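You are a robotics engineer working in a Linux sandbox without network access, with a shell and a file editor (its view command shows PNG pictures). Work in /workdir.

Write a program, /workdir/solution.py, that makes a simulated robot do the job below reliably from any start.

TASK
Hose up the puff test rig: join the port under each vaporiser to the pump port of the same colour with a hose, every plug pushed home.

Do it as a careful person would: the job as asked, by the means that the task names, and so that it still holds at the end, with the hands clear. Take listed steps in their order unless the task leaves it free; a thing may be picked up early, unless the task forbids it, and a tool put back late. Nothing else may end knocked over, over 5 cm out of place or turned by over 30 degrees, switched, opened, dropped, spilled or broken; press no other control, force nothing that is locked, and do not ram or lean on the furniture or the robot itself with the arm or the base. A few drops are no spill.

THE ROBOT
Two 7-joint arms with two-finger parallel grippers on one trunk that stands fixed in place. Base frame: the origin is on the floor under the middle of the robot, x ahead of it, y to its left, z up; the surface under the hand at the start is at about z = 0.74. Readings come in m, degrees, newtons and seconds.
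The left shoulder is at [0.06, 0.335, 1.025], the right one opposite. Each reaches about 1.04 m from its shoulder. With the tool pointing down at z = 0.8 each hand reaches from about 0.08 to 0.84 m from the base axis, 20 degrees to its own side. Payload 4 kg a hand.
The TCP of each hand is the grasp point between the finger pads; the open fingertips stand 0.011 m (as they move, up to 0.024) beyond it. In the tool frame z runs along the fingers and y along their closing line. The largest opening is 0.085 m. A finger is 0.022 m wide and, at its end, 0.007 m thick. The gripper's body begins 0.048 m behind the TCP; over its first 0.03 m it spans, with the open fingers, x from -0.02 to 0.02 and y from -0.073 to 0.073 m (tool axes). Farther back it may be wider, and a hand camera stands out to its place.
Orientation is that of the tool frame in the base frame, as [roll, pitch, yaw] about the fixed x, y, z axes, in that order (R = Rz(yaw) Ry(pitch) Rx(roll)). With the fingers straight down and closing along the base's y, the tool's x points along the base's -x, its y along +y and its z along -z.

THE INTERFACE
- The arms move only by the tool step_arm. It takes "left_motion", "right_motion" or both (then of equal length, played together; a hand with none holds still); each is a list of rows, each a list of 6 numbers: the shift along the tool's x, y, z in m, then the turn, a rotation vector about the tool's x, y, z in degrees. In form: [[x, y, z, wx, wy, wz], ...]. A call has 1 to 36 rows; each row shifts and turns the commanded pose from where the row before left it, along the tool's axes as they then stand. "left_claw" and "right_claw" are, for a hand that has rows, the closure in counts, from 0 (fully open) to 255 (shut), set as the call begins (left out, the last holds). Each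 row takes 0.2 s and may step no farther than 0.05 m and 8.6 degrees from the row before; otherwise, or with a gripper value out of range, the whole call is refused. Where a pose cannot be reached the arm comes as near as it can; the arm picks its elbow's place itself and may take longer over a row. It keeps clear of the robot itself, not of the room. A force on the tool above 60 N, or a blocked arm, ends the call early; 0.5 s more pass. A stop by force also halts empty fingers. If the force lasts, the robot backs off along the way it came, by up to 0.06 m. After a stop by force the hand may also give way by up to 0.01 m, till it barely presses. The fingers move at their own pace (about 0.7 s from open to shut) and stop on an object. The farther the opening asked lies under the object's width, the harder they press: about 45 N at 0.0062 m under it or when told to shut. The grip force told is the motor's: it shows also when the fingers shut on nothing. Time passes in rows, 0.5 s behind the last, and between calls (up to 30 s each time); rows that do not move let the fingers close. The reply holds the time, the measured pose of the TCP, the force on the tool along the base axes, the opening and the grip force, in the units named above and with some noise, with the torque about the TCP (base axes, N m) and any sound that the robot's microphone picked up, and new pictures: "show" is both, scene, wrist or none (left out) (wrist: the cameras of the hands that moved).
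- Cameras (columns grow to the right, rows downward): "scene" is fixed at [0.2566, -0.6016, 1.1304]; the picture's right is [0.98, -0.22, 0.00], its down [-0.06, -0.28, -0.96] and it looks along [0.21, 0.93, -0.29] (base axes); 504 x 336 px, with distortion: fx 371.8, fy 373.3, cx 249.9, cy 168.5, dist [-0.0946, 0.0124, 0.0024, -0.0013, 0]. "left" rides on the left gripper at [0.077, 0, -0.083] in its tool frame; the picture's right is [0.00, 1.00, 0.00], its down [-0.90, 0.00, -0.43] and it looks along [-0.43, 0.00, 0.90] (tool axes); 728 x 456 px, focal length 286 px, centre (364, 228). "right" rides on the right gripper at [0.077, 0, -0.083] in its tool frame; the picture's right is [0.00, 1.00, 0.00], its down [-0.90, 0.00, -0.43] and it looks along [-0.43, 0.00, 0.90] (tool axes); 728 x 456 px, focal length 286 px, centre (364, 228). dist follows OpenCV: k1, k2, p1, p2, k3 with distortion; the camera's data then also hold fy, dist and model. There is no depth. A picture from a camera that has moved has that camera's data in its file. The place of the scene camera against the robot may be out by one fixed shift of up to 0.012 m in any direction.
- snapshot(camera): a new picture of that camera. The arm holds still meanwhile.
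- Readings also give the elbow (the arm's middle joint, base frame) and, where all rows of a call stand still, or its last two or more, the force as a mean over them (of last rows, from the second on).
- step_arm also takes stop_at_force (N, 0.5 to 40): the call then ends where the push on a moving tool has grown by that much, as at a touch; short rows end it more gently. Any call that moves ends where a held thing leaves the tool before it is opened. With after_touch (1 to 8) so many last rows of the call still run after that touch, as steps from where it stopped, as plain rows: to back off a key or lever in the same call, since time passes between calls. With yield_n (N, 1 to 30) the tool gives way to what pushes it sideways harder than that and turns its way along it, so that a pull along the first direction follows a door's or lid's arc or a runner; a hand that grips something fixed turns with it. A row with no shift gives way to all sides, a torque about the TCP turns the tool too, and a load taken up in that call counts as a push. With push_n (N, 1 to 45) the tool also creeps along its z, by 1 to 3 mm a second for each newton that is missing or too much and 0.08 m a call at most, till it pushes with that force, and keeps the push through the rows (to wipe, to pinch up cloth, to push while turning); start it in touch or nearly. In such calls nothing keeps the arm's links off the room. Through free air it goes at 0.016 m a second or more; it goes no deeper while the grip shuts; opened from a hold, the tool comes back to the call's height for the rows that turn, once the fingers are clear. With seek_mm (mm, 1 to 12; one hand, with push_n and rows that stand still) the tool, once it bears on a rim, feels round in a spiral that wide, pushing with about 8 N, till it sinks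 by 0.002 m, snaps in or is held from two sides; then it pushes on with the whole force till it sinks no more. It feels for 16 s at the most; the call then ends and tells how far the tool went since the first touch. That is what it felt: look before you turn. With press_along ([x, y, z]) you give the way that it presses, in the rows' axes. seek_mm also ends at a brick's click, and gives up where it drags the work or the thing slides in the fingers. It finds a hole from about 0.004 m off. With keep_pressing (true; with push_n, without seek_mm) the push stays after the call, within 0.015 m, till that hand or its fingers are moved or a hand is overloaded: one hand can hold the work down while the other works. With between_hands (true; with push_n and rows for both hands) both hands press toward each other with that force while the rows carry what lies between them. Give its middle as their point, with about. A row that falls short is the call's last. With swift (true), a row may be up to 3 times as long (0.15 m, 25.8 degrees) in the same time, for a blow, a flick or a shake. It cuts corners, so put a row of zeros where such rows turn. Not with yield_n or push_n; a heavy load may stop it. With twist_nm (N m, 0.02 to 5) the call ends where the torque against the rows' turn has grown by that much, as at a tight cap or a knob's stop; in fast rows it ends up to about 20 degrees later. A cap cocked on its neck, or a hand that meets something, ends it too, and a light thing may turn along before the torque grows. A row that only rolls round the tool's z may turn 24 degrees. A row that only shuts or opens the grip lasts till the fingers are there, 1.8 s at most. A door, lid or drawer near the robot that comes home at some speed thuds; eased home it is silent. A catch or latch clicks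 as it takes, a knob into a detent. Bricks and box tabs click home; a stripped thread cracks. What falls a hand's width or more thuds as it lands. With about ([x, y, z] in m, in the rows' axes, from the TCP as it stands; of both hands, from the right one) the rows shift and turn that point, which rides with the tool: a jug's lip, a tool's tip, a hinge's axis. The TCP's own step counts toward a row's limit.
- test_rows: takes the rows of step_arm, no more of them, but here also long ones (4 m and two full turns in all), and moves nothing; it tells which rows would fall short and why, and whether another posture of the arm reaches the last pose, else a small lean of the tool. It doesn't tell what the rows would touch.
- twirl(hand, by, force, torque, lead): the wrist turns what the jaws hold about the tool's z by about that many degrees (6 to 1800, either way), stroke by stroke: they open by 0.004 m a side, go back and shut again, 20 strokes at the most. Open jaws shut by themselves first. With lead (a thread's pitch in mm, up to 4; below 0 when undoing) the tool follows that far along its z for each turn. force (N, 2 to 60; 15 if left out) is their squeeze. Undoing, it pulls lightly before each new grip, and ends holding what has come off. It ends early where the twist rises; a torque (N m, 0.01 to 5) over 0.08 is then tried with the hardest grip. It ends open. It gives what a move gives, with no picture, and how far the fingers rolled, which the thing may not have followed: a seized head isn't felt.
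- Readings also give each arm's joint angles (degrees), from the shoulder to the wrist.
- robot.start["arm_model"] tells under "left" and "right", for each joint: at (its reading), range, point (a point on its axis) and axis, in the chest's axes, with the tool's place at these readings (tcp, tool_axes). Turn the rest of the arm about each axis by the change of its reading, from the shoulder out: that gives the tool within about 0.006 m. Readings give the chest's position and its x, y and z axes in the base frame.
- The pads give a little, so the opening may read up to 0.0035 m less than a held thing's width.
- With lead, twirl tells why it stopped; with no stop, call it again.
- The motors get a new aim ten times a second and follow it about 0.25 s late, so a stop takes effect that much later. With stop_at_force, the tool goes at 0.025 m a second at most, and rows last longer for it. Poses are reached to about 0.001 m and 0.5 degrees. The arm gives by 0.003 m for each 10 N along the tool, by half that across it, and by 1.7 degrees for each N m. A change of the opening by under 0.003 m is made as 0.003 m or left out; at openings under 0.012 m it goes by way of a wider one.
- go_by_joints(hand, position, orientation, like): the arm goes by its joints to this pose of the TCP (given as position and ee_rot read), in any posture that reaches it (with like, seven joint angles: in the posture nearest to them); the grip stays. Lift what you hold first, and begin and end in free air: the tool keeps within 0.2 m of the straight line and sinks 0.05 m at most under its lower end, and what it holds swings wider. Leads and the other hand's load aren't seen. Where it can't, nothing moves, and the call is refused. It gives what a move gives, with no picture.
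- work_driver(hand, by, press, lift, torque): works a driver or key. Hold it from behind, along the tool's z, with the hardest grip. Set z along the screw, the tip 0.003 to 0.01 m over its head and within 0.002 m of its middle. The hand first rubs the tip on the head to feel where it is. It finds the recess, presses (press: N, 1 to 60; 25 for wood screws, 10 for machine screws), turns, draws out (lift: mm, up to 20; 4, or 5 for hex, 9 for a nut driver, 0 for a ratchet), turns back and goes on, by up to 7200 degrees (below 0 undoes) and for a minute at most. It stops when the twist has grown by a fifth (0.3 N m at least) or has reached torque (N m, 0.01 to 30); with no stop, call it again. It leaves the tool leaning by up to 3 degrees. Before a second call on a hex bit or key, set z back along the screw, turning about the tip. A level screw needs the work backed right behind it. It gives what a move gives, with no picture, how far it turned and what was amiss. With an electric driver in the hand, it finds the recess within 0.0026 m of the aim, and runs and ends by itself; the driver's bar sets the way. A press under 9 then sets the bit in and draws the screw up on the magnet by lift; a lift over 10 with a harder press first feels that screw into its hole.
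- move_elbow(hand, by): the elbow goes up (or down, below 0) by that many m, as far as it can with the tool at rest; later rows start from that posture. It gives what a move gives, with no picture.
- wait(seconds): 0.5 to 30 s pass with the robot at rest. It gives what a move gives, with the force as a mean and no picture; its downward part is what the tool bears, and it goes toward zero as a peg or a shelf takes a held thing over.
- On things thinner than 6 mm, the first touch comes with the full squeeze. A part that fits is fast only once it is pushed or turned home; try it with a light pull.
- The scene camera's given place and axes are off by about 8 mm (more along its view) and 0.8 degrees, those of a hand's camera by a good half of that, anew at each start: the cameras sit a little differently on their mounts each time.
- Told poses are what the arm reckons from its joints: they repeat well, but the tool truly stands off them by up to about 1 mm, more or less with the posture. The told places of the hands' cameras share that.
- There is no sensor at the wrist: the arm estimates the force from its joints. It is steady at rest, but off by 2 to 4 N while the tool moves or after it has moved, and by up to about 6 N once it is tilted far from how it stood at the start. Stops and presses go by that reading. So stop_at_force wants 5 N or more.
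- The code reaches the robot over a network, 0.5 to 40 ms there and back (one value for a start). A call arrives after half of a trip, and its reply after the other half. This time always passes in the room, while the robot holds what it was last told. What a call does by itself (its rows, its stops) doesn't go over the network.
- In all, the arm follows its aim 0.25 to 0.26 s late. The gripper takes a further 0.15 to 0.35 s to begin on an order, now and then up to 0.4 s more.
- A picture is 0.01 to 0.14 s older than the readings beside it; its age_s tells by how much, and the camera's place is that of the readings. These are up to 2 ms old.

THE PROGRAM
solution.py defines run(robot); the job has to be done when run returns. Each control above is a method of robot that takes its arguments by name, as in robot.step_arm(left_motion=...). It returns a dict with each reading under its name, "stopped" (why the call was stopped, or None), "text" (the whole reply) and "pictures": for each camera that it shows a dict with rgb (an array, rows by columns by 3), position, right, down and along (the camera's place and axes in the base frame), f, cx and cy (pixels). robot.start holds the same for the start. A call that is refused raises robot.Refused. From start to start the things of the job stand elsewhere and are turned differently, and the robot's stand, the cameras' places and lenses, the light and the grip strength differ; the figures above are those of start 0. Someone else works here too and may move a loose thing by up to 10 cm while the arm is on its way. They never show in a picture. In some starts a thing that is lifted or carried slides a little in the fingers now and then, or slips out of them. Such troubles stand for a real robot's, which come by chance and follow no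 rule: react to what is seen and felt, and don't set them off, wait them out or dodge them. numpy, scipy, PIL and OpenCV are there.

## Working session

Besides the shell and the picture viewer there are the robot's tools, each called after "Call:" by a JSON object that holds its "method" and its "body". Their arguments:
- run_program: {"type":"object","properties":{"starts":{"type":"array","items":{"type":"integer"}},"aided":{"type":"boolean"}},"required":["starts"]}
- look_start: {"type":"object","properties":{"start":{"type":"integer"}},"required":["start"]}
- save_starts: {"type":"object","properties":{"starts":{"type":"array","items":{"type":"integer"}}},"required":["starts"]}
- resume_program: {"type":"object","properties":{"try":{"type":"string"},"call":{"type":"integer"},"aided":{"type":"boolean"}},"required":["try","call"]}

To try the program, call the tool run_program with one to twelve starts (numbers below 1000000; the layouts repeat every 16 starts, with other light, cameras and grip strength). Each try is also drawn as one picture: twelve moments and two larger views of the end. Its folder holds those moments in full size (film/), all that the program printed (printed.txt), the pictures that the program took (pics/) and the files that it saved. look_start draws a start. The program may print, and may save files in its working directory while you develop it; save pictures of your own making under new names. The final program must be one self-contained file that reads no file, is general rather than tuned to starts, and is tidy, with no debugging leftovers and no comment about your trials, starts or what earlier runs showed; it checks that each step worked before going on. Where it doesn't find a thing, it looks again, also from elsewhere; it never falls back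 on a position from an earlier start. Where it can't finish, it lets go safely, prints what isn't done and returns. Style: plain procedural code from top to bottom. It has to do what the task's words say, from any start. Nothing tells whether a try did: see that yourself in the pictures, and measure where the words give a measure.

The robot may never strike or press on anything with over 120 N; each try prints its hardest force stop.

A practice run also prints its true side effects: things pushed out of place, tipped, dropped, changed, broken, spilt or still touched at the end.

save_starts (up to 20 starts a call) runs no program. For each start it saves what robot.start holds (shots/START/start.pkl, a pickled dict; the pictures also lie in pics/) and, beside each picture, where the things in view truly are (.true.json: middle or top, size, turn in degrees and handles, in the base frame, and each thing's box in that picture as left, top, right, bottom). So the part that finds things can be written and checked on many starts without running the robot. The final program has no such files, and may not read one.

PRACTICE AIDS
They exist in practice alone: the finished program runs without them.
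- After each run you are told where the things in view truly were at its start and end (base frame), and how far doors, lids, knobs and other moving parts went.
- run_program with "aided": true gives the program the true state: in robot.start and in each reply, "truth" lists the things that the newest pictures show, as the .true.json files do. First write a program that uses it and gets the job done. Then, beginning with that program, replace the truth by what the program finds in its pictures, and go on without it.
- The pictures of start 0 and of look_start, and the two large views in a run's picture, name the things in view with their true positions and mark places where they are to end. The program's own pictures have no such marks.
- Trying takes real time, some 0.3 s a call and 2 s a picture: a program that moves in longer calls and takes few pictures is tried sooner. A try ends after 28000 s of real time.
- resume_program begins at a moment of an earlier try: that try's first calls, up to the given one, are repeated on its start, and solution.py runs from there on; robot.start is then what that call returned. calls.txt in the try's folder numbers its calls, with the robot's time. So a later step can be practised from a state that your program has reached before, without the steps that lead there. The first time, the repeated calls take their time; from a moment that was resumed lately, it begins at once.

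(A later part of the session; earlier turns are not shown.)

View /workdir/v/a.png

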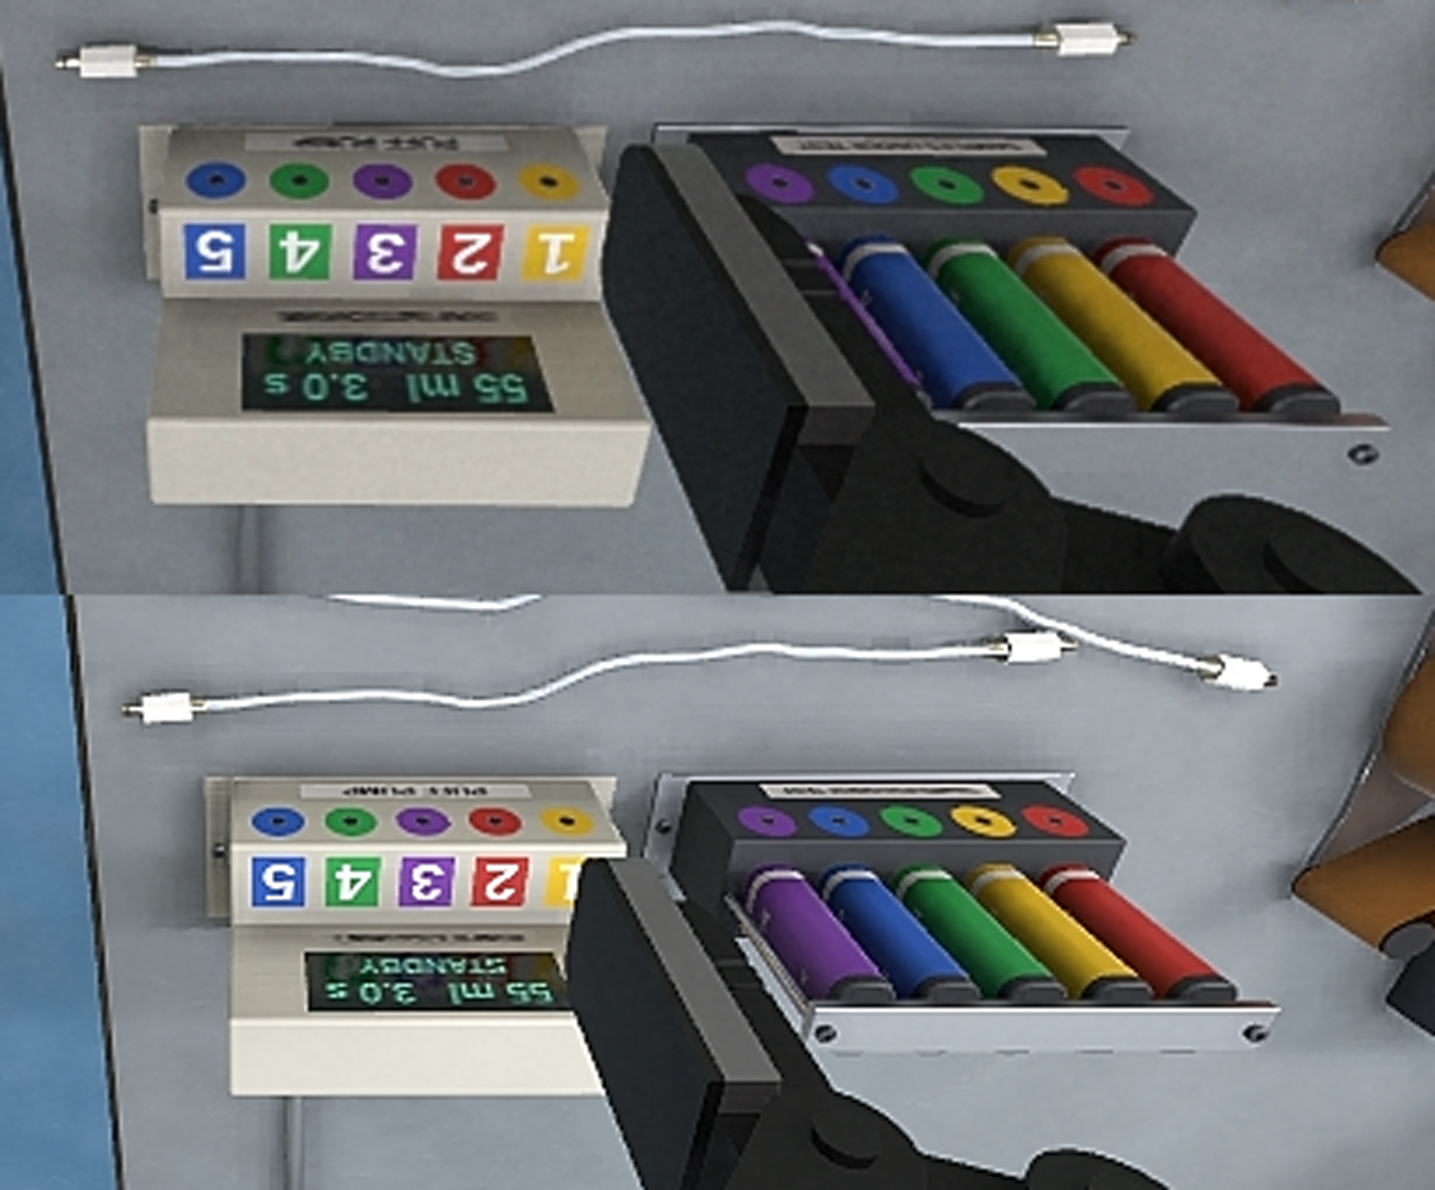

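View /workdir/v/m_scene0.png

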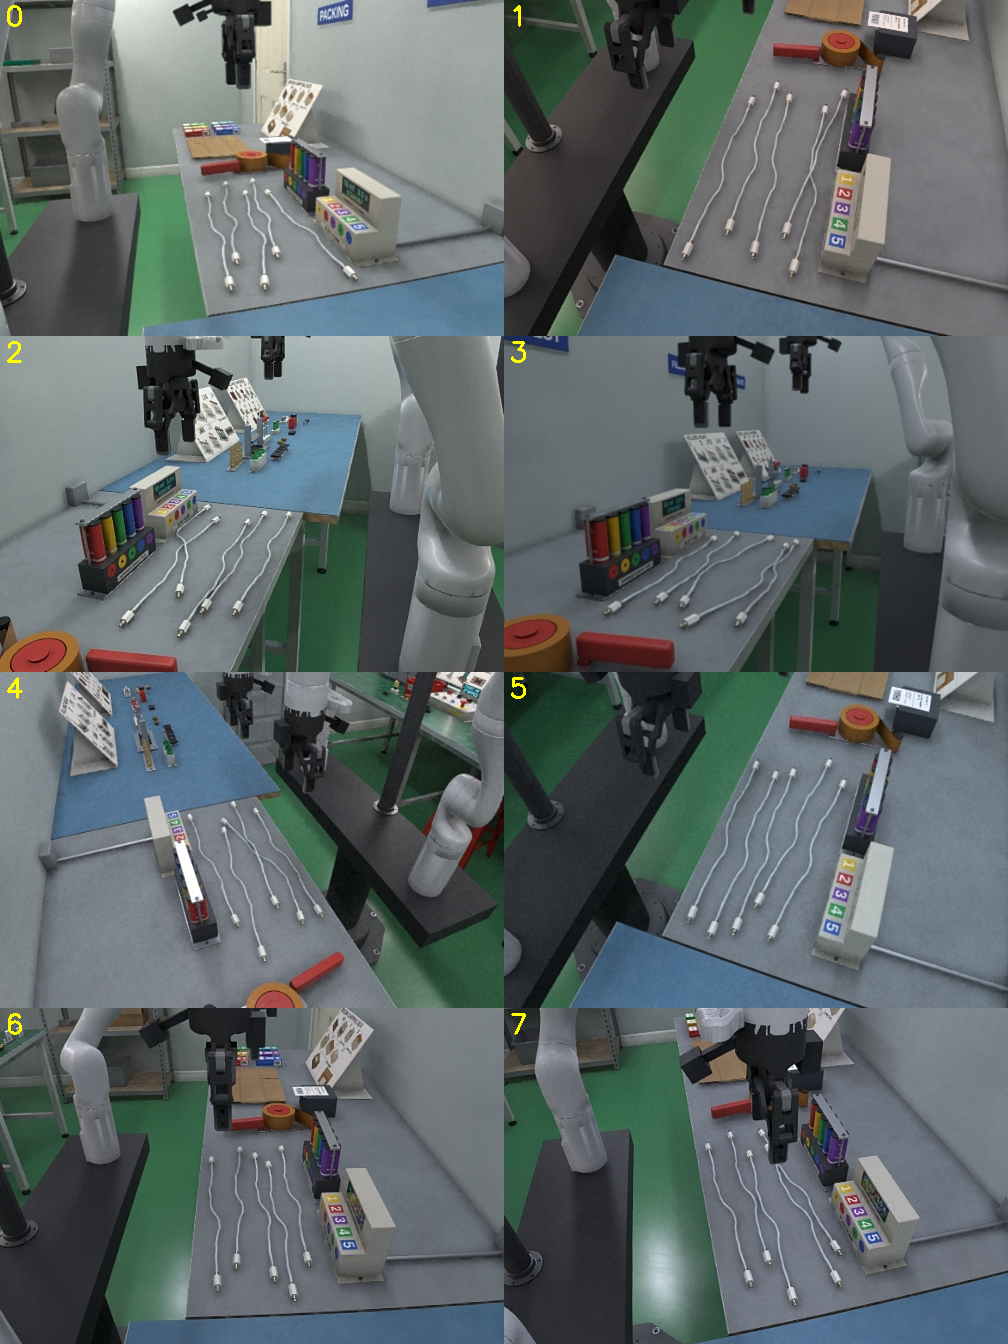

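```bash
cd /workdir; cat > base.py <<'EOF'
import time, pickle
import numpy as np
import cv2
from scipy.spatial.transform import Rotation as Rot

DOWN = np.diag([-1.0, 1.0, -1.0])

def tool_axes(yaw=0.0, lean=0.0):
    return Rot.from_euler('z', yaw, degrees=True).as_matrix() @ Rot.from_euler('y', -lean, degrees=True).as_matrix() @ DOWN

def pose_of(r, hand):
    return np.array(r[hand + '_position'], float), Rot.from_euler('xyz', r[hand + '_ee_rot'], degrees=True).as_matrix()

def rows_between(p0, R0, p1, R1, n=None, step=0.04, turn=7.5):
    w = Rot.from_matrix(R0.T @ R1).as_rotvec()
    if n is None:
        n = max(1, int(np.ceil(np.linalg.norm(p1 - p0) / step)), int(np.ceil(np.degrees(np.linalg.norm(w)) / turn)))
    rows = []
    for i in range(n):
        R = R0 @ Rot.from_rotvec(w * i / n).as_matrix()
        rows.append([*(R.T @ (p1 - p0) / n), *np.degrees(w / n)])
    return [[float(v) for v in r] for r in rows]
EOF
cat base.py > solution.py; cat >> solution.py <<'EOF'

def run(robot):
    st = [robot.start]
    log = []
    def go(hand, p, R, show='wrist', **kw):
        p0, R0 = pose_of(st[0], hand)
        t = time.time()
        r = robot.step_arm(**{hand + '_motion': rows_between(p0, R0, np.array(p), R)}, show=show, **kw)
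        st[0] = r
        print(hand, np.round(p, 4), r[hand + '_position'], r[hand + '_ee_rot'], r['stopped'], r['time_s'], round(time.time() - t, 1), r[hand+'_joint angles'])
        log.append(r)
        return r
    r = go('right', [0.5, 0.0, 0.95], tool_axes(0, 0))
    print(r['text'])
    go('right', [0.55, 0.05, 0.85], tool_axes(0, 20))
    go('right', [0.57, 0.05, 0.80], tool_axes(0, 30))
    go('right', [0.57, 0.0, 0.81], tool_axes(30, 30))
    go('right', [0.55, 0.1, 0.83], tool_axes(-30, 20))
    go('right', [0.40, -0.06, 0.83], tool_axes(-90, 0))
    go('right', [0.345, -0.058, 0.78], tool_axes(-90, 0))
    go('right', [0.345, -0.058, 0.78], tool_axes(-90, 20))
    go('right', [0.345, -0.058, 0.78], tool_axes(0, 0))
    go('right', [0.4, -0.1, 0.95], tool_axes(0, 0), show='none')
    go('left', [0.5, 0.28, 0.95], tool_axes(0, 0))
    go('left', [0.55, 0.28, 0.85], tool_axes(0, 20))
    go('left', [0.57, 0.28, 0.80], tool_axes(0, 30))
    go('left', [0.57, 0.35, 0.83], tool_axes(-40, 20))
    go('left', [0.55, 0.22, 0.83], tool_axes(30, 20))
    go('left', [0.4, 0.38, 0.83], tool_axes(90, 0), show='both')
    pickle.dump(log, open('log.pkl', 'wb'))
EOF
```

```text
(no output)
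```

Call:
{"method": "run_program", "body": {"starts": [0]}}

```text
start 0: the program ran to its end; ended at 34 s after 16 calls; force stops 0; side effects: none; picture: runs/002_start0/film.png
truly, at the start (base frame, m): silicone hose middle [0.352, 0.159, 0.743]; hose plug middle [0.359, 0.376, 0.746], turned -74.0 degrees; hose plug middle [0.345, -0.058, 0.746], turned 117.0 degrees; silicone hose middle [0.397, 0.236, 0.743]; hose plug middle [0.424, 0.451, 0.746], turned 38.0 degrees; hose plug middle [0.372, 0.021, 0.746], turned -164.0 degrees; silicone hose middle [0.442, 0.143, 0.743]; hose plug middle [0.466, 0.36, 0.746], turned -125.0 degrees; hose plug middle [0.405, -0.07, 0.746], turned 45.0 degrees; silicone hose middle [0.483, 0.24, 0.743]; hose plug middle [0.511, 0.456, 0.746], turned -81.0 degrees; hose plug middle [0.455, 0.024, 0.746], turned 110.0 degrees; silicone hose middle [0.548, 0.134, 0.743]; hose plug middle [0.531, 0.351, 0.746], turned -69.0 degrees; hose plug middle [0.565, -0.083, 0.746], turned 118.0 degrees; red tape gun middle [0.508, 0.589, 0.769], turned 10.0 degrees
truly, at the end (base frame, m): silicone hose middle [0.352, 0.159, 0.743]; hose plug middle [0.359, 0.376, 0.746], turned -74.0 degrees; hose plug middle [0.345, -0.058, 0.746], turned 117.0 degrees; silicone hose middle [0.397, 0.236, 0.743]; hose plug middle [0.424, 0.451, 0.746], turned 38.0 degrees; hose plug middle [0.372, 0.021, 0.746], turned -164.0 degrees; silicone hose middle [0.442, 0.143, 0.743]; hose plug middle [0.466, 0.36, 0.746], turned -125.0 degrees; hose plug middle [0.405, -0.07, 0.746], turned 45.0 degrees; silicone hose middle [0.483, 0.24, 0.743]; hose plug middle [0.511, 0.456, 0.746], turned -81.0 degrees; hose plug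 middle [0.455, 0.024, 0.746], turned 110.0 degrees; silicone hose middle [0.548, 0.134, 0.743]; hose plug middle [0.531, 0.351, 0.746], turned -69.0 degrees; hose plug middle [0.565, -0.083, 0.746], turned 118.0 degrees; red tape gun middle [0.508, 0.589, 0.769], turned 10.0 degrees
les: [4.0, 13.9, 28.7, 75.8, -6.5, 92.0, -156.1]
left_elbow: [0.1639, 0.329, 1.432]
right_position: [0.5001, -0.0003, 0.9509]
right_ee_rot: [180.0, 0.1, 180.0]
right_wrist_force: [-1.6, -1.1, -0.3]
right_ft_torque: [0.26, -0.16, 0.03]
right_grip_width: 0.0851
right_gripper_force: 0.1
right_joint angles: [38.9, 36.7, 4.0, 72.2, -2.5, 71.1, 145.2]
right_elbow: [0.2591, -0.1761, 1.362]
right joints allow a turn about the tool's z of: [360.0, -70.0]
chest position: [0.0, 0.0, 1.0249]
chest axes: [[1.0, 0.0, 0.0], [0.0, 1.0, 0.0], [0.0, 0.0, 1.0]]
right [0.55 0.05 0.85] [0.5499, 0.0506, 0.849] [-179.9, 19.7, -180.0] None 4.4 1.8 [51.1, 43.8, 11.4, 83.5, 9.1, 39.3, 129.8]
right [0.57 0.05 0.8 ] [0.5703, 0.0497, 0.8008] [179.7, 30.0, 179.6] None 5.4 1.3 [60.4, 49.5, 22.9, 91.4, 12.8, 21.1, 120.3]
right [0.57 0.   0.81] [0.5684, 0.0008, 0.8116] [-179.6, 30.1, -149.4] None 7.2 1.7 [33.9, 41.3, -0.1, 105.0, 30.0, 4.3, 147.2]
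right [0.55 0.1  0.83] [0.552, 0.0985, 0.8274] [-179.8, 19.9, 150.0] None 9.5 2.0 [58.8, 56.4, 19.9, 62.0, 3.5, 59.3, 100.2]
right [ 0.4  -0.06  0.83] [0.3998, -0.0594, 0.8305] [179.9, -0.3, 89.9] None 11.8 1.9 [55.7, 34.2, 25.3, 107.3, -21.1, 42.9, 71.3]
right [ 0.345 -0.058  0.78 ] [0.3443, -0.059, 0.7797] [-179.9, 0.1, 90.1] None 12.8 1.1 [58.4, 36.7, 21.0, 116.8, -24.5, 30.8, 70.2]
right [ 0.345 -0.058  0.78 ] [0.3457, -0.057, 0.7801] [-180.0, 19.7, 89.9] None 14.1 1.6 [74.3, 47.6, 33.9, 101.7, -13.9, 52.1, 53.4]
right [ 0.345 -0.058  0.78 ] [0.3443, -0.0588, 0.7798] [-179.9, -0.2, -179.9] None 18.0 3.1 [41.3, 35.8, -3.0, 116.0, 3.6, 28.4, 133.2]
right [ 0.4  -0.1   0.95] [0.3991, -0.0991, 0.95] [180.0, -0.1, -179.9] None 19.5 0.8 [30.5, 19.8, -4.7, 101.2, 1.7, 59.2, 144.4]
left [0.5  0.28 0.95] [0.5005, 0.2811, 0.9498] [179.9, -0.1, 179.9] None 22.1 2.3 [23.8, 24.4, 25.2, 95.9, -11.4, 62.3, -175.2]
left [0.55 0.28 0.85] [0.5498, 0.2788, 0.8499] [-179.7, 19.9, -179.7] None 24.2 2.1 [28.3, 30.4, 29.0, 115.9, -38.2, 20.6, -151.4]
left [0.57 0.28 0.8 ] [0.5703, 0.2793, 0.8003] [179.8, 30.1, 179.7] None 25.5 1.6 [0.6, 37.2, -10.0, 123.2, -43.6, -13.9, -141.4]
left [0.57 0.35 0.83] [0.5685, 0.3514, 0.83] [-179.9, 19.7, 140.0] None 27.2 1.9 [-21.0, 36.4, -13.3, 106.0, -16.6, 26.9, -114.8]
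left [0.55 0.22 0.83] [0.5514, 0.2204, 0.8295] [-179.5, 20.1, -149.7] None 30.7 2.6 [65.1, 56.9, 74.5, 109.7, -63.9, 46.7, -174.9]
left [0.4  0.38 0.83] [0.4409, 0.3355, 0.8307] [-177.7, 5.5, -106.8] None 33.7 2.8 [44.6, 96.2, 124.8, 121.6, -79.1, 117.4, -175.5]
```

```bash
cd /workdir; ls runs/002_start0 runs/002_start0/pics; cat runs/002_start0/calls.txt | cut -c1-200 | head -5; python3 -c "
import cv2, numpy as np, glob
fs=sorted(glob.glob('runs/002_start0/pics/*.png'))
print(fs)
"
```

```text
runs/002_start0:
calls.txt
film
film.png
log.pkl
pics
printed.txt
solution.py

runs/002_start0/pics:
000_left.json
000_left.png
000_right.json
000_right.png
000_scene.json
000_scene.png
001_right.json
001_right.png
002_right.json
002_right.png
003_right.json
003_right.png
005_right.json
005_right.png
006_right.json
006_right.png
007_right.json
007_right.png
009_right.json
009_right.png
010_right.json
010_right.png
011_right.json
011_right.png
014_left.json
014_left.png
015_left.json
015_left.png
017_left.json
017_left.png
018_left.json
018_left.png
019_left.json
019_left.png
021_left.json
021_left.png
021_scene.json
021_scene.png
1 2.3 s step_arm
2 4.4 s step_arm
3 5.4 s step_arm
4 7.2 s step_arm
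5 9.5 s step_arm
['runs/002_start0/pics/000_left.png', 'runs/002_start0/pics/000_right.png', 'runs/002_start0/pics/000_scene.png', 'runs/002_start0/pics/001_right.png', 'runs/002_start0/pics/002_right.png', 'runs/002_start0/pics/003_right.png', 'runs/002_start0/pics/005_right.png', 'runs/002_start0/pics/006_right.png', 'runs/002_start0/pics/007_right.png', 'runs/002_start0/pics/009_right.png', 'runs/002_start0/pics/010_right.png', 'runs/002_start0/pics/011_right.png', 'runs/002_start0/pics/014_left.png', 'runs/002_start0/pics/015_left.png', 'runs/002_start0/pics/017_left.png', 'runs/002_start0/pics/018_left.png', 'runs/002_start0/pics/019_left.png', 'runs/002_start0/pics/021_left.png', 'runs/002_start0/pics/021_scene.png']
```

```bash
cd /workdir; cat > mont.py <<'EOF'
import sys, cv2, numpy as np, os
def mont(fs, out, cols=2, scale=1.0):
    ims=[]
    for f in fs:
        im=cv2.imread(f) if isinstance(f,str) else f.copy()
        if isinstance(f,str):
            im=cv2.resize(im,(728,456)) if im.shape[:2]!=(456,728) else im
            cv2.putText(im,os.path.basename(f)[:-4],(5,20),0,0.7,(0,255,255),2)
        ims.append(im)
    while len(ims)%cols: ims.append(np.zeros_like(ims[0]))
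    m=np.vstack([np.hstack(ims[i:i+cols]) for i in range(0,len(ims),cols)])
    cv2.imwrite(out,cv2.resize(m,None,fx=scale,fy=scale,interpolation=cv2.INTER_AREA if scale<1 else cv2.INTER_CUBIC))
if __name__=='__main__':
    mont(sys.argv[4:],sys.argv[1],int(sys.argv[2]),float(sys.argv[3]))
EOF
P=runs/002_start0/pics; python3 mont.py v/a.png 2 1 $P/00{1,2,3,5}_right.png $P/0{09,10}_right.png $P/01{5,7}_left.png
```

```text
(no output)
```

View /workdir/v/a.png

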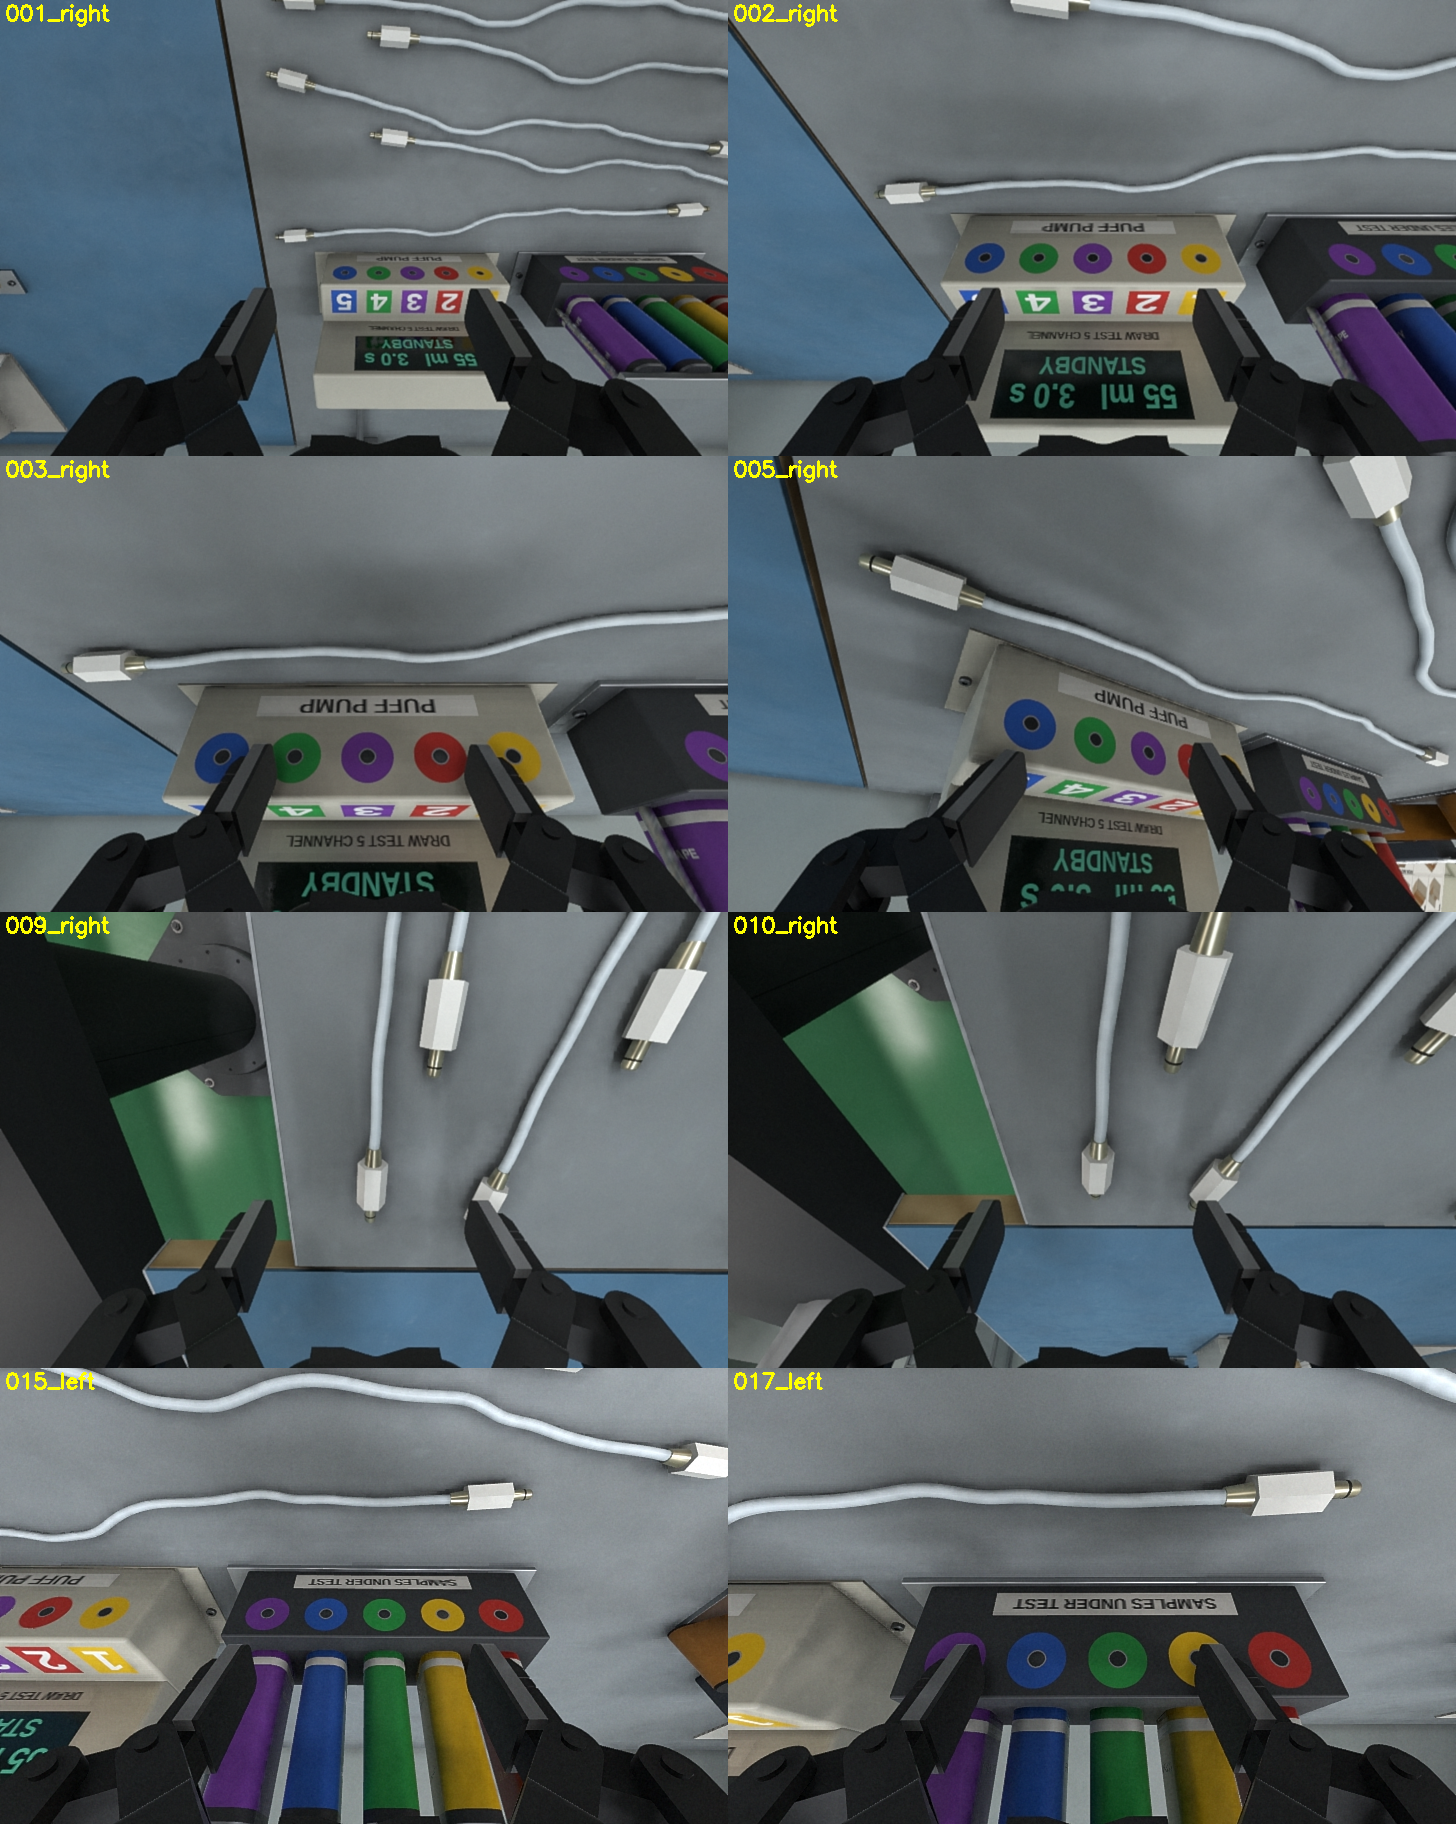

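```bash
cd /workdir; cat > t1.py <<'EOF'
import pickle, numpy as np, cv2
from base import *
from scipy.optimize import least_squares
log=pickle.load(open('runs/002_start0/log.pkl','rb'))
HUES={'red':0,'yellow':46,'green':140,'blue':220,'purple':275}
def discs(pic):
    rgb=pic['rgb'].astype(np.float32)/255
    hsv=cv2.cvtColor(cv2.GaussianBlur(rgb,(0,0),0.7),cv2.COLOR_RGB2HSV)
    out=[]
    for name,h in HUES.items():
        d=np.abs((hsv[...,0]-h+180)%360-180)
        m=((d<24)&(hsv[...,1]>0.42)&(hsv[...,2]>0.18)).astype(np.uint8)
        cs,hi=cv2.findContours(m,cv2.RETR_CCOMP,cv2.CHAIN_APPROX_NONE)
        for i,c in enumerate(cs):
            if hi[0][i][3]>=0 or hi[0][i][2]<0 or len(c)<20: continue
            (x,y),(a,b),an=cv2.fitEllipse(c)
            if abs(cv2.contourArea(c)/(np.pi*a*b/4)-1)>0.03: continue
            k=hi[0][i][2]; best=None
            while k>=0:
                if best is None or cv2.contourArea(cs[k])>cv2.contourArea(best): best=cs[k]
                k=hi[0][k][0]
            if len(best)<6: continue
            (hx,hy),(ha,hb),_=cv2.fitEllipse(best)
            if np.hypot(hx-x,hy-y)>0.12*b or not 0.2<hb/b<0.55: continue
            out.append((name,x,y,a,b,hx,hy,ha,hb))
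    return out
def ray(pic,u,v):
    return pic['along']+pic['right']*(u-pic['cx'])/pic['f']+pic['down']*(v-pic['cy'])/pic['f']
for hand in ['right','left']:
    obs=[]
    for r in log:
        if hand in r['pictures']:
            pic=r['pictures'][hand]
            for d in discs(pic):
                q=ray(pic,d[5],d[6]); P=pic['position']+q*(0.785-pic['position'][2])/q[2]
                obs.append((pic,(d[0],'pump' if P[1]<0.17 else 'rack'),d[5],d[6],d))
    keys=sorted(set(o[1] for o in obs)); keys=[k for k in keys if sum(o[1]==k for o in obs)>1]
    obs=[o for o in obs if o[1] in keys]
    def res(x):
        out=[]
        for pic,k,u,v,d in obs:
            C=np.array([pic['right'],pic['down'],pic['along']]).T
            P=x[6+3*keys.index(k):][:3]
            c=Rot.from_rotvec(x[:3]).as_matrix().T@(C.T@(P-pic['position'])-x[3:6])
            out+= [pic['f']*c[0]/c[2]+pic['cx']-u,pic['f']*c[1]/c[2]+pic['cy']-v]
        return np.array(out+list(x[:3]/0.03)+list(x[3:6]/0.02))
    x0=np.r_[np.zeros(6),np.tile([0.65,0.15,0.785],len(keys))]
    s=least_squares(res,x0,loss='soft_l1')
    print(hand,len(obs),'rms',np.sqrt(np.mean(s.fun**2)),np.degrees(s.x[:3]),s.x[3:6])
    cov=np.linalg.inv(s.jac.T@s.jac)*0.3**2; print(np.sqrt(np.diag(cov))[:9].round(5))
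    for i,k in enumerate(keys):
        P=s.x[6+3*i:][:3]
        ds=[(o[4][4]*((P-o[0]['position'])@o[0]['along'])/286,o[4][8]*((P-o[0]['position'])@o[0]['along'])/286) for o in obs if o[1]==k]
        print(k,P.round(4),len(ds),np.median(ds,0).round(4))
EOF
python3 t1.py; python3 -c "
import cv2, numpy as np
P='runs/002_start0/pics/'
a=cv2.imread(P+'005_right.png')[80:200,110:290]
b=cv2.imread(P+'009_right.png')[30:180,380:510][15:135]
c=cv2.imread(P+'005_right.png')[220:340,260:440]
d=cv2.imread(P+'017_left.png')[70:190,490:650]
b=cv2.copyMakeBorder(b,0,0,0,30,0)
cv2.imwrite('v/a.png',cv2.resize(np.vstack([np.hstack([a,b]),np.hstack([c,d])]),None,fx=4,fy=4,interpolation=cv2.INTER_CUBIC))
"
```

```text
right 27 rms 0.34442756303304306 [ 0.16435882  0.15626274 -0.53107049] [-0.00475055 -0.00018021 -0.00606348]
[0.00166 0.00116 0.00353 0.00069 0.00121 0.00115 0.00047 0.00065 0.00135]
('blue', 'pump') [ 0.5914 -0.0237  0.7882] 3 [0.0235 0.0084]
('blue', 'rack') [0.5897 0.2506 0.787 ] 2 [0.0326 0.0096]
('green', 'pump') [0.5917 0.0118 0.7877] 5 [0.0235 0.0089]
('green', 'rack') [0.5907 0.2896 0.7862] 2 [0.0325 0.0088]
('purple', 'pump') [0.5914 0.047  0.7876] 5 [0.0232 0.0092]
('purple', 'rack') [0.5908 0.2164 0.7869] 4 [0.0315 0.011 ]
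('red', 'pump') [0.5911 0.0823 0.7876] 4 [0.0244 0.0086]
('yellow', 'pump') [0.5913 0.1175 0.787 ] 2 [0.0253 0.0084]
left 26 rms 0.20507916188648662 [-0.1391873  -0.10294438  0.0835212 ] [0.00185034 0.00230302 0.00464927]
[0.00161 0.00106 0.00089 0.00024 0.00074 0.00068 0.00017 0.00016 0.00075]
('blue', 'rack') [0.5878 0.2566 0.7837] 5 [0.0282 0.0093]
('green', 'rack') [0.588  0.2926 0.7836] 6 [0.0279 0.0098]
('purple', 'rack') [0.5877 0.2207 0.7837] 3 [0.027  0.0097]
('red', 'pump') [0.5874 0.084  0.7837] 2 [0.0331 0.0107]
('red', 'rack') [0.5886 0.3648 0.7833] 5 [0.0296 0.0097]
('yellow', 'pump') [0.5868 0.121  0.7843] 2 [0.0346 0.0112]
('yellow', 'rack') [0.5883 0.3287 0.7835] 3 [0.029  0.0091]
```

View /workdir/v/a.png

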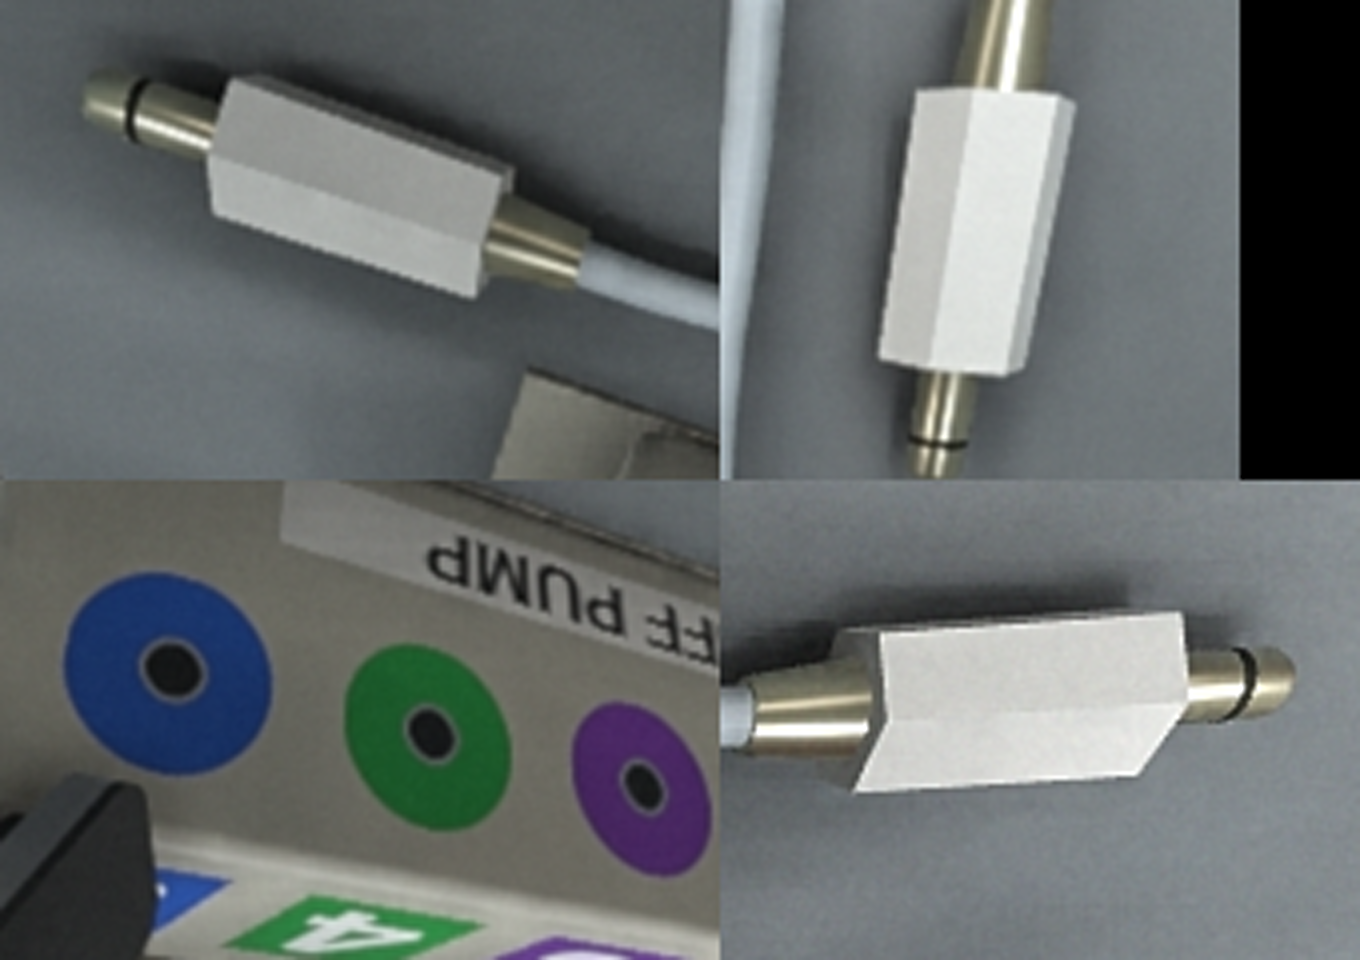

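```bash
cd /workdir; cat >> base.py <<'EOF'

def arm_pose(model, q, chest):
    """Tool place, tool axes, joint points and joint axes for the joint angles q (degrees)."""
    R, t = np.eye(3), np.zeros(3)
    points, axes = [], []
    for at, point, axis, angle in zip(model['at'], model['point'], model['axis'], q):
        points.append(R @ point + t)
        axes.append(R @ axis)
        T = Rot.from_rotvec(np.radians(angle - at) * np.array(axis) / np.linalg.norm(axis)).as_matrix()
        t = R @ (point - T @ point) + t
        R = R @ T
    return R @ model['tcp'] + t + chest, R @ np.array(model['tool_axes']).T, np.array(points) + chest, np.array(axes)

def solve_arm(model, chest, p, R, q0, rest=None, n=40):
    q = np.array(q0, float)
    for _ in range(n):
        pp, RR, pts, ax = arm_pose(model, q, chest)
        e = np.r_[p - pp, 0.3 * Rot.from_matrix(R @ RR.T).as_rotvec()]
        J = np.vstack([np.cross(ax, pp - pts).T, 0.3 * ax.T])
        Ji = J.T @ np.linalg.inv(J @ J.T + 1e-4 * np.eye(6))
        dq = Ji @ e
        if rest is not None:
            dq += (np.eye(7) - Ji @ J) @ (0.3 * np.radians(rest - q) * np.array([0, 0, 1, 0, 0, 0, 0]))
        q += np.degrees(dq) / max(1, np.abs(dq).max() / 0.3)
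    return q, np.linalg.norm(e)
EOF
cat > t2.py <<'EOF'
import pickle
from base import *
S=pickle.load(open('shots/0/start.pkl','rb')); M=S['arm_model']; chest=np.array(S['chest position'])
np.set_printoptions(precision=0,suppress=True,linewidth=200)
for hand,cases in [('left',[((0.58,0.365,0.8),0),((0.62,0.3,0.8),0),((0.62,0.0,0.8),0),((0.36,0.38,0.765),90),((0.6,0.35,0.765),90),((0.35,0.15,0.765),90),((0.6,0.14,0.765),60)]),('right',[((0.58,0.12,0.8),0),((0.62,-0.24,0.8),0),((0.35,-0.28,0.765),-90),((0.45,0.02,0.765),-90),((0.6,-0.08,0.765),-90)])]:
  for p,yaw in cases:
    for j3 in [-40,0,40]:
        q0=np.array([0,40,j3,100,0,40,150.])
        q,e=solve_arm(M[hand],chest,np.array(p),tool_axes(yaw,20),q0,rest=q0,n=100)
        print(hand,p,yaw,q,round(e,4),(arm_pose(M[hand],q,chest)[2][3]*100))
EOF
python3 t2.py; grep -a "^left\|^right \[" runs/002_start0/printed.txt | head -3
```

```text
left (0.58, 0.365, 0.8) 0 [-32.  45. -40. 111.  70.  27. 123.] 0.0 [ 31.  49. 133.]
left (0.58, 0.365, 0.8) 0 [ -6.  37.  -2. 112.  -4.  11. 189.] 0.0 [ 31.  36. 136.]
left (0.58, 0.365, 0.8) 0 [ 22.  42.  40. 113. -72.  29. 249.] 0.0 [ 33.  23. 133.]
left (0.62, 0.3, 0.8) 0 [-22.  48. -40. 103.  67.  32. 120.] 0.0 [ 35.  45. 131.]
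left (0.62, 0.3, 0.8) 0 [  3.  40.  -0. 104.   5.  16. 172.] 0.0 [ 33.  32. 135.]
left (0.62, 0.3, 0.8) 0 [ 29.  45.  40. 105. -63.  29. 230.] 0.0 [ 33.  19. 132.]
left (0.62, 0.0, 0.8) 0 [ 15.  57. -40.  79.  63.  51. 102.] 0.0 [ 40.  24. 126.]
left (0.62, 0.0, 0.8) 0 [ 36.  50.   0.  80.  21.  35. 129.] 0.0 [ 32.  15. 130.]
left (0.62, 0.0, 0.8) 0 [ 57.  55.  40.  82. -34.  38. 169.] 0.0 [ 25.   4. 126.]
left (0.36, 0.38, 0.765) 90 [-18.  44. -40. 132.  74.  48.   7.] 0.0 [ 33.  43. 133.]
left (0.36, 0.38, 0.765) 90 [ 10.  36.   0. 133.  55.  24.  26.] 0.0 [ 30.  29. 136.]
left (0.36, 0.38, 0.765) 90 [ 39.  41.  40. 134. -21.  15. 104.] 0.0 [ 28.  16. 134.]
left (0.6, 0.35, 0.765) 90 [-12.  60. -40.  84.  60.  67.  41.] 0.0 [ 41.  41. 124.]
left (0.6, 0.35, 0.765) 90 [ 9. 52.  0. 85. 26. 50. 63.] 0.0 [ 39.  28. 128.]
left (0.6, 0.35, 0.765) 90 [ 31.  57.  40.  86. -17.  48.  96.] 0.0 [ 37.  15. 125.]
left (0.35, 0.15, 0.765) 90 [ 18.  49. -40. 113.  52.  58.  -2.] 0.0 [ 36.  24. 130.]
left (0.35, 0.15, 0.765) 90 [ 44.  41.   0. 114.  22.  41.  27.] 0.0 [ 26.  14. 134.]
left (0.35, 0.15, 0.765) 90 [ 71.  47.  40. 115. -19.  40.  68.] 0.0 [ 16.   4. 131.]
left (0.6, 0.14, 0.765) 60 [ 10.  61. -40.  80.  62.  67.  51.] 0.0 [ 42.  28. 123.]
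left (0.6, 0.14, 0.765) 60 [30. 53.  0. 81. 27. 49. 72.] 0.0 [ 36.  17. 128.]
left (0.6, 0.14, 0.765) 60 [ 51.  59.  40.  82. -18.  47. 105.] 0.0 [ 29.   5. 124.]
right (0.58, 0.12, 0.8) 0 [ 30.  62. -40.  66.  61.  59.  99.] 0.0 [ 38. -15. 122.]
right (0.58, 0.12, 0.8) 0 [ 47.  56.   0.  67.  21.  45. 120.] 0.0 [ 30.  -8. 126.]
right (0.58, 0.12, 0.8) 0 [ 65.  60.  40.  68. -27.  46. 150.] 0.0 [ 22.   0. 123.]
right (0.62, -0.24, 0.8) 0 [-14.  49. -40. 101.  68.  35. 113.] 0.0 [ 36. -41. 131.]
right (0.62, -0.24, 0.8) 0 [ 11.  41.   0. 102.  13.  17. 158.] 0.0 [ 33. -28. 134.]
right (0.62, -0.24, 0.8) 0 [ 37.  46.  40. 104. -58.  28. 218.] 0.0 [ 31. -15. 131.]
right (0.35, -0.28, 0.765) -90 [ -0.  45. -40. 128.  64.  50.  -1.] 0.0 [ 36. -34. 132.]
right (0.35, -0.28, 0.765) -90 [ 28.  37.   0. 129.  38.  29.  26.] 0.0 [ 29. -22. 136.]
right (0.35, -0.28, 0.765) -90 [ 57.  43.  40. 130. -18.  24.  84.] 0.0 [ 22.  -9. 133.]
right (0.45, 0.02, 0.765) -90 [ 31.  64. -40.  70.  47.  79.  13.] 0.0 [ 39. -14. 121.]
right (0.45, 0.02, 0.765) -90 [49. 57.  0. 71. 14. 67. 33.] 0.0 [ 29.  -6. 125.]
right (0.45, 0.02, 0.765) -90 [ 68.  62.  40.  72. -21.  69.  58.] 0.0 [ 20.   2. 122.]
right (0.6, -0.08, 0.765) -90 [ 19.  69. -40.  56.  53.  83.  33.] 0.0 [ 43. -21. 118.]
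right (0.6, -0.08, 0.765) -90 [33. 63.  0. 57. 18. 72. 49.] 0.0 [ 38. -13. 121.]
right (0.6, -0.08, 0.765) -90 [ 49.  67.  40.  58. -20.  72.  70.] 0.0 [ 32.  -4. 118.]
right [0.5  0.   0.95] [0.5001, -0.0003, 0.9509] [180.0, 0.1, 180.0] None 2.3 2.1 [38.9, 36.7, 4.0, 72.2, -2.5, 71.1, 145.2]
left_position: [0.4537, 0.4497, 1.1328]
left_ee_rot: [179.9, -0.1, 179.9]
```

```bash
cd /workdir; cat >> base.py <<'EOF'

def tool_axes(yaw=0.0, lean=0.0, roll=0.0):
    return Rot.from_euler('ZXY', [yaw, roll, -lean], degrees=True).as_matrix() @ DOWN

class X:
    def __init__(s, robot):
        s.robot = robot; s.r = robot.start; s.log = []; s.model = robot.start.get('arm_model')
    def note(s, r, tag, hands):
        s.r = r; s.log.append((tag, r))
        for h in hands:
            print(len(s.log), tag, h, r[h + '_position'], r[h + '_ee_rot'], 'F', r[h + '_wrist_force'], 'w', r[h + '_grip_width'], r[h + '_gripper_force'], r['stopped'], r['time_s'], [round(v) for v in r[h + '_joint angles']])
        extra = [l for l in r['text'].split('\n') if not l.startswith(('left_', 'right_', 'chest', 'time_s', 'left joints', 'right joints'))]
        if extra: print('    ', extra)
        return r
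    def go(s, tag='', still=2, step=0.04, show='none', **kw):
        tg = {h: kw.pop(h) for h in ('left', 'right') if h in kw}
        n = max(len(rows_between(*pose_of(s.r, h), np.array(t[0], float), t[1], step=step)) for h, t in tg.items())
        for h, t in tg.items():
            kw[h + '_motion'] = rows_between(*pose_of(s.r, h), np.array(t[0], float), t[1], n=n) + [[0.0] * 6] * still
        return s.note(s.robot.step_arm(show=show, **kw), tag, tg)
    def shift(s, tag='', n=1, still=2, show='none', **kw):
        tg = {h: kw.pop(h) for h in ('left', 'right') if h in kw}
        for h, d in tg.items():
            R = pose_of(s.r, h)[1]
            kw[h + '_motion'] = [[*map(float, R.T @ np.array(d, float) / n), 0, 0, 0]] * n + [[0.0] * 6] * still
        return s.note(s.robot.step_arm(show=show, **kw), tag, tg)
    def joints(s, hand, p, R, j3=-30):
        q0 = np.array([0, 40, j3, 100, 30, 40, 120.])
        q, e = solve_arm(s.model[hand], np.array(s.r['chest position']), np.array(p), R, q0, rest=q0)
        r = s.robot.go_by_joints(hand=hand, position=list(p), orientation=Rot.from_matrix(R).as_euler('xyz', degrees=True).tolist(), like=q.tolist())
        return s.note(r, 'joints', [hand])
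    def save(s):
        pickle.dump(s.log, open('log.pkl', 'wb'))
EOF
cat base.py > solution.py; cat >> solution.py <<'EOF'

def run(robot):
    x = X(robot)
    x.joints('left', [0.47, 0.33, 1.0], tool_axes(0, 10))
    x.joints('right', [0.47, -0.05, 1.0], tool_axes(0, 10))
    for (dx, dy, z), yaw, lean in [((0.50, 0, 0.86), 0, -10), ((0.53, 0.0, 0.82), 35, 10), ((0.53, 0.0, 0.81), 0, 35), ((0.53, 0.0, 0.82), -35, 10), ((0.45, 0, 0.82), 0, 25), ((0.53, 0, 0.80), 0, 15)]:
        x.go('cal', right=([dx, 0.03 + dy, z], tool_axes(yaw - 10, lean)), left=([dx, 0.31 - dy, z], tool_axes(-yaw + 15, lean)), show='wrist', still=3)
    x.go('up', right=([0.45, 0.0, 0.87], tool_axes(-45, 20)), left=([0.5, 0.4, 0.87], tool_axes(45, 20)))
    pl, pr = np.array([0.511, 0.456, 0.7465]), np.array([0.455, 0.024, 0.7465])
    Rl, Rr = tool_axes(82, 20), tool_axes(-98, 20)
    def tcp(p, R, h):
        return np.array([p[0], p[1], 0.74 + h + 0.0038]) - 0.0235 * R[:, 2]
    x.go('above', right=(tcp(pr, Rr, 0.03), Rr), left=(tcp(pl, Rl, 0.03), Rl), left_claw=180, right_claw=180, show='both')
    x.go('down', right=(tcp(pr, Rr, 0.006), Rr), left=(tcp(pl, Rl, 0.006), Rl), step=0.01, show='wrist')
    x.shift('touch', right=[0, 0, -0.012], n=6, stop_at_force=6, still=0)
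    x.shift('touch', left=[0, 0, -0.012], n=6, stop_at_force=6, still=0)
    x.shift('rest', left=[0, 0, 0], right=[0, 0, 0])
    x.go('place', right=(tcp(pr, Rr, 0.001), Rr), left=(tcp(pl, Rl, 0.001), Rl), step=0.01, show='wrist')
    x.shift('shut', left=[0, 0, 0], right=[0, 0, 0], left_claw=255, right_claw=255, still=4, show='wrist')
    x.shift('lift', left=[0, 0, 0.08], right=[0, 0, 0.08], n=6, show='both')
    x.go('turn', right=([0.50, 0.048, 0.84], tool_axes(0, 20)), left=([0.50, 0.293, 0.84], tool_axes(0, 20)), show='both')
    x.go('front', right=([0.54, 0.048, 0.804], tool_axes(0, 20)), left=([0.54, 0.293, 0.804], tool_axes(0, 20)), show='both')
    x.save()
EOF
```

```text
(no output)
```

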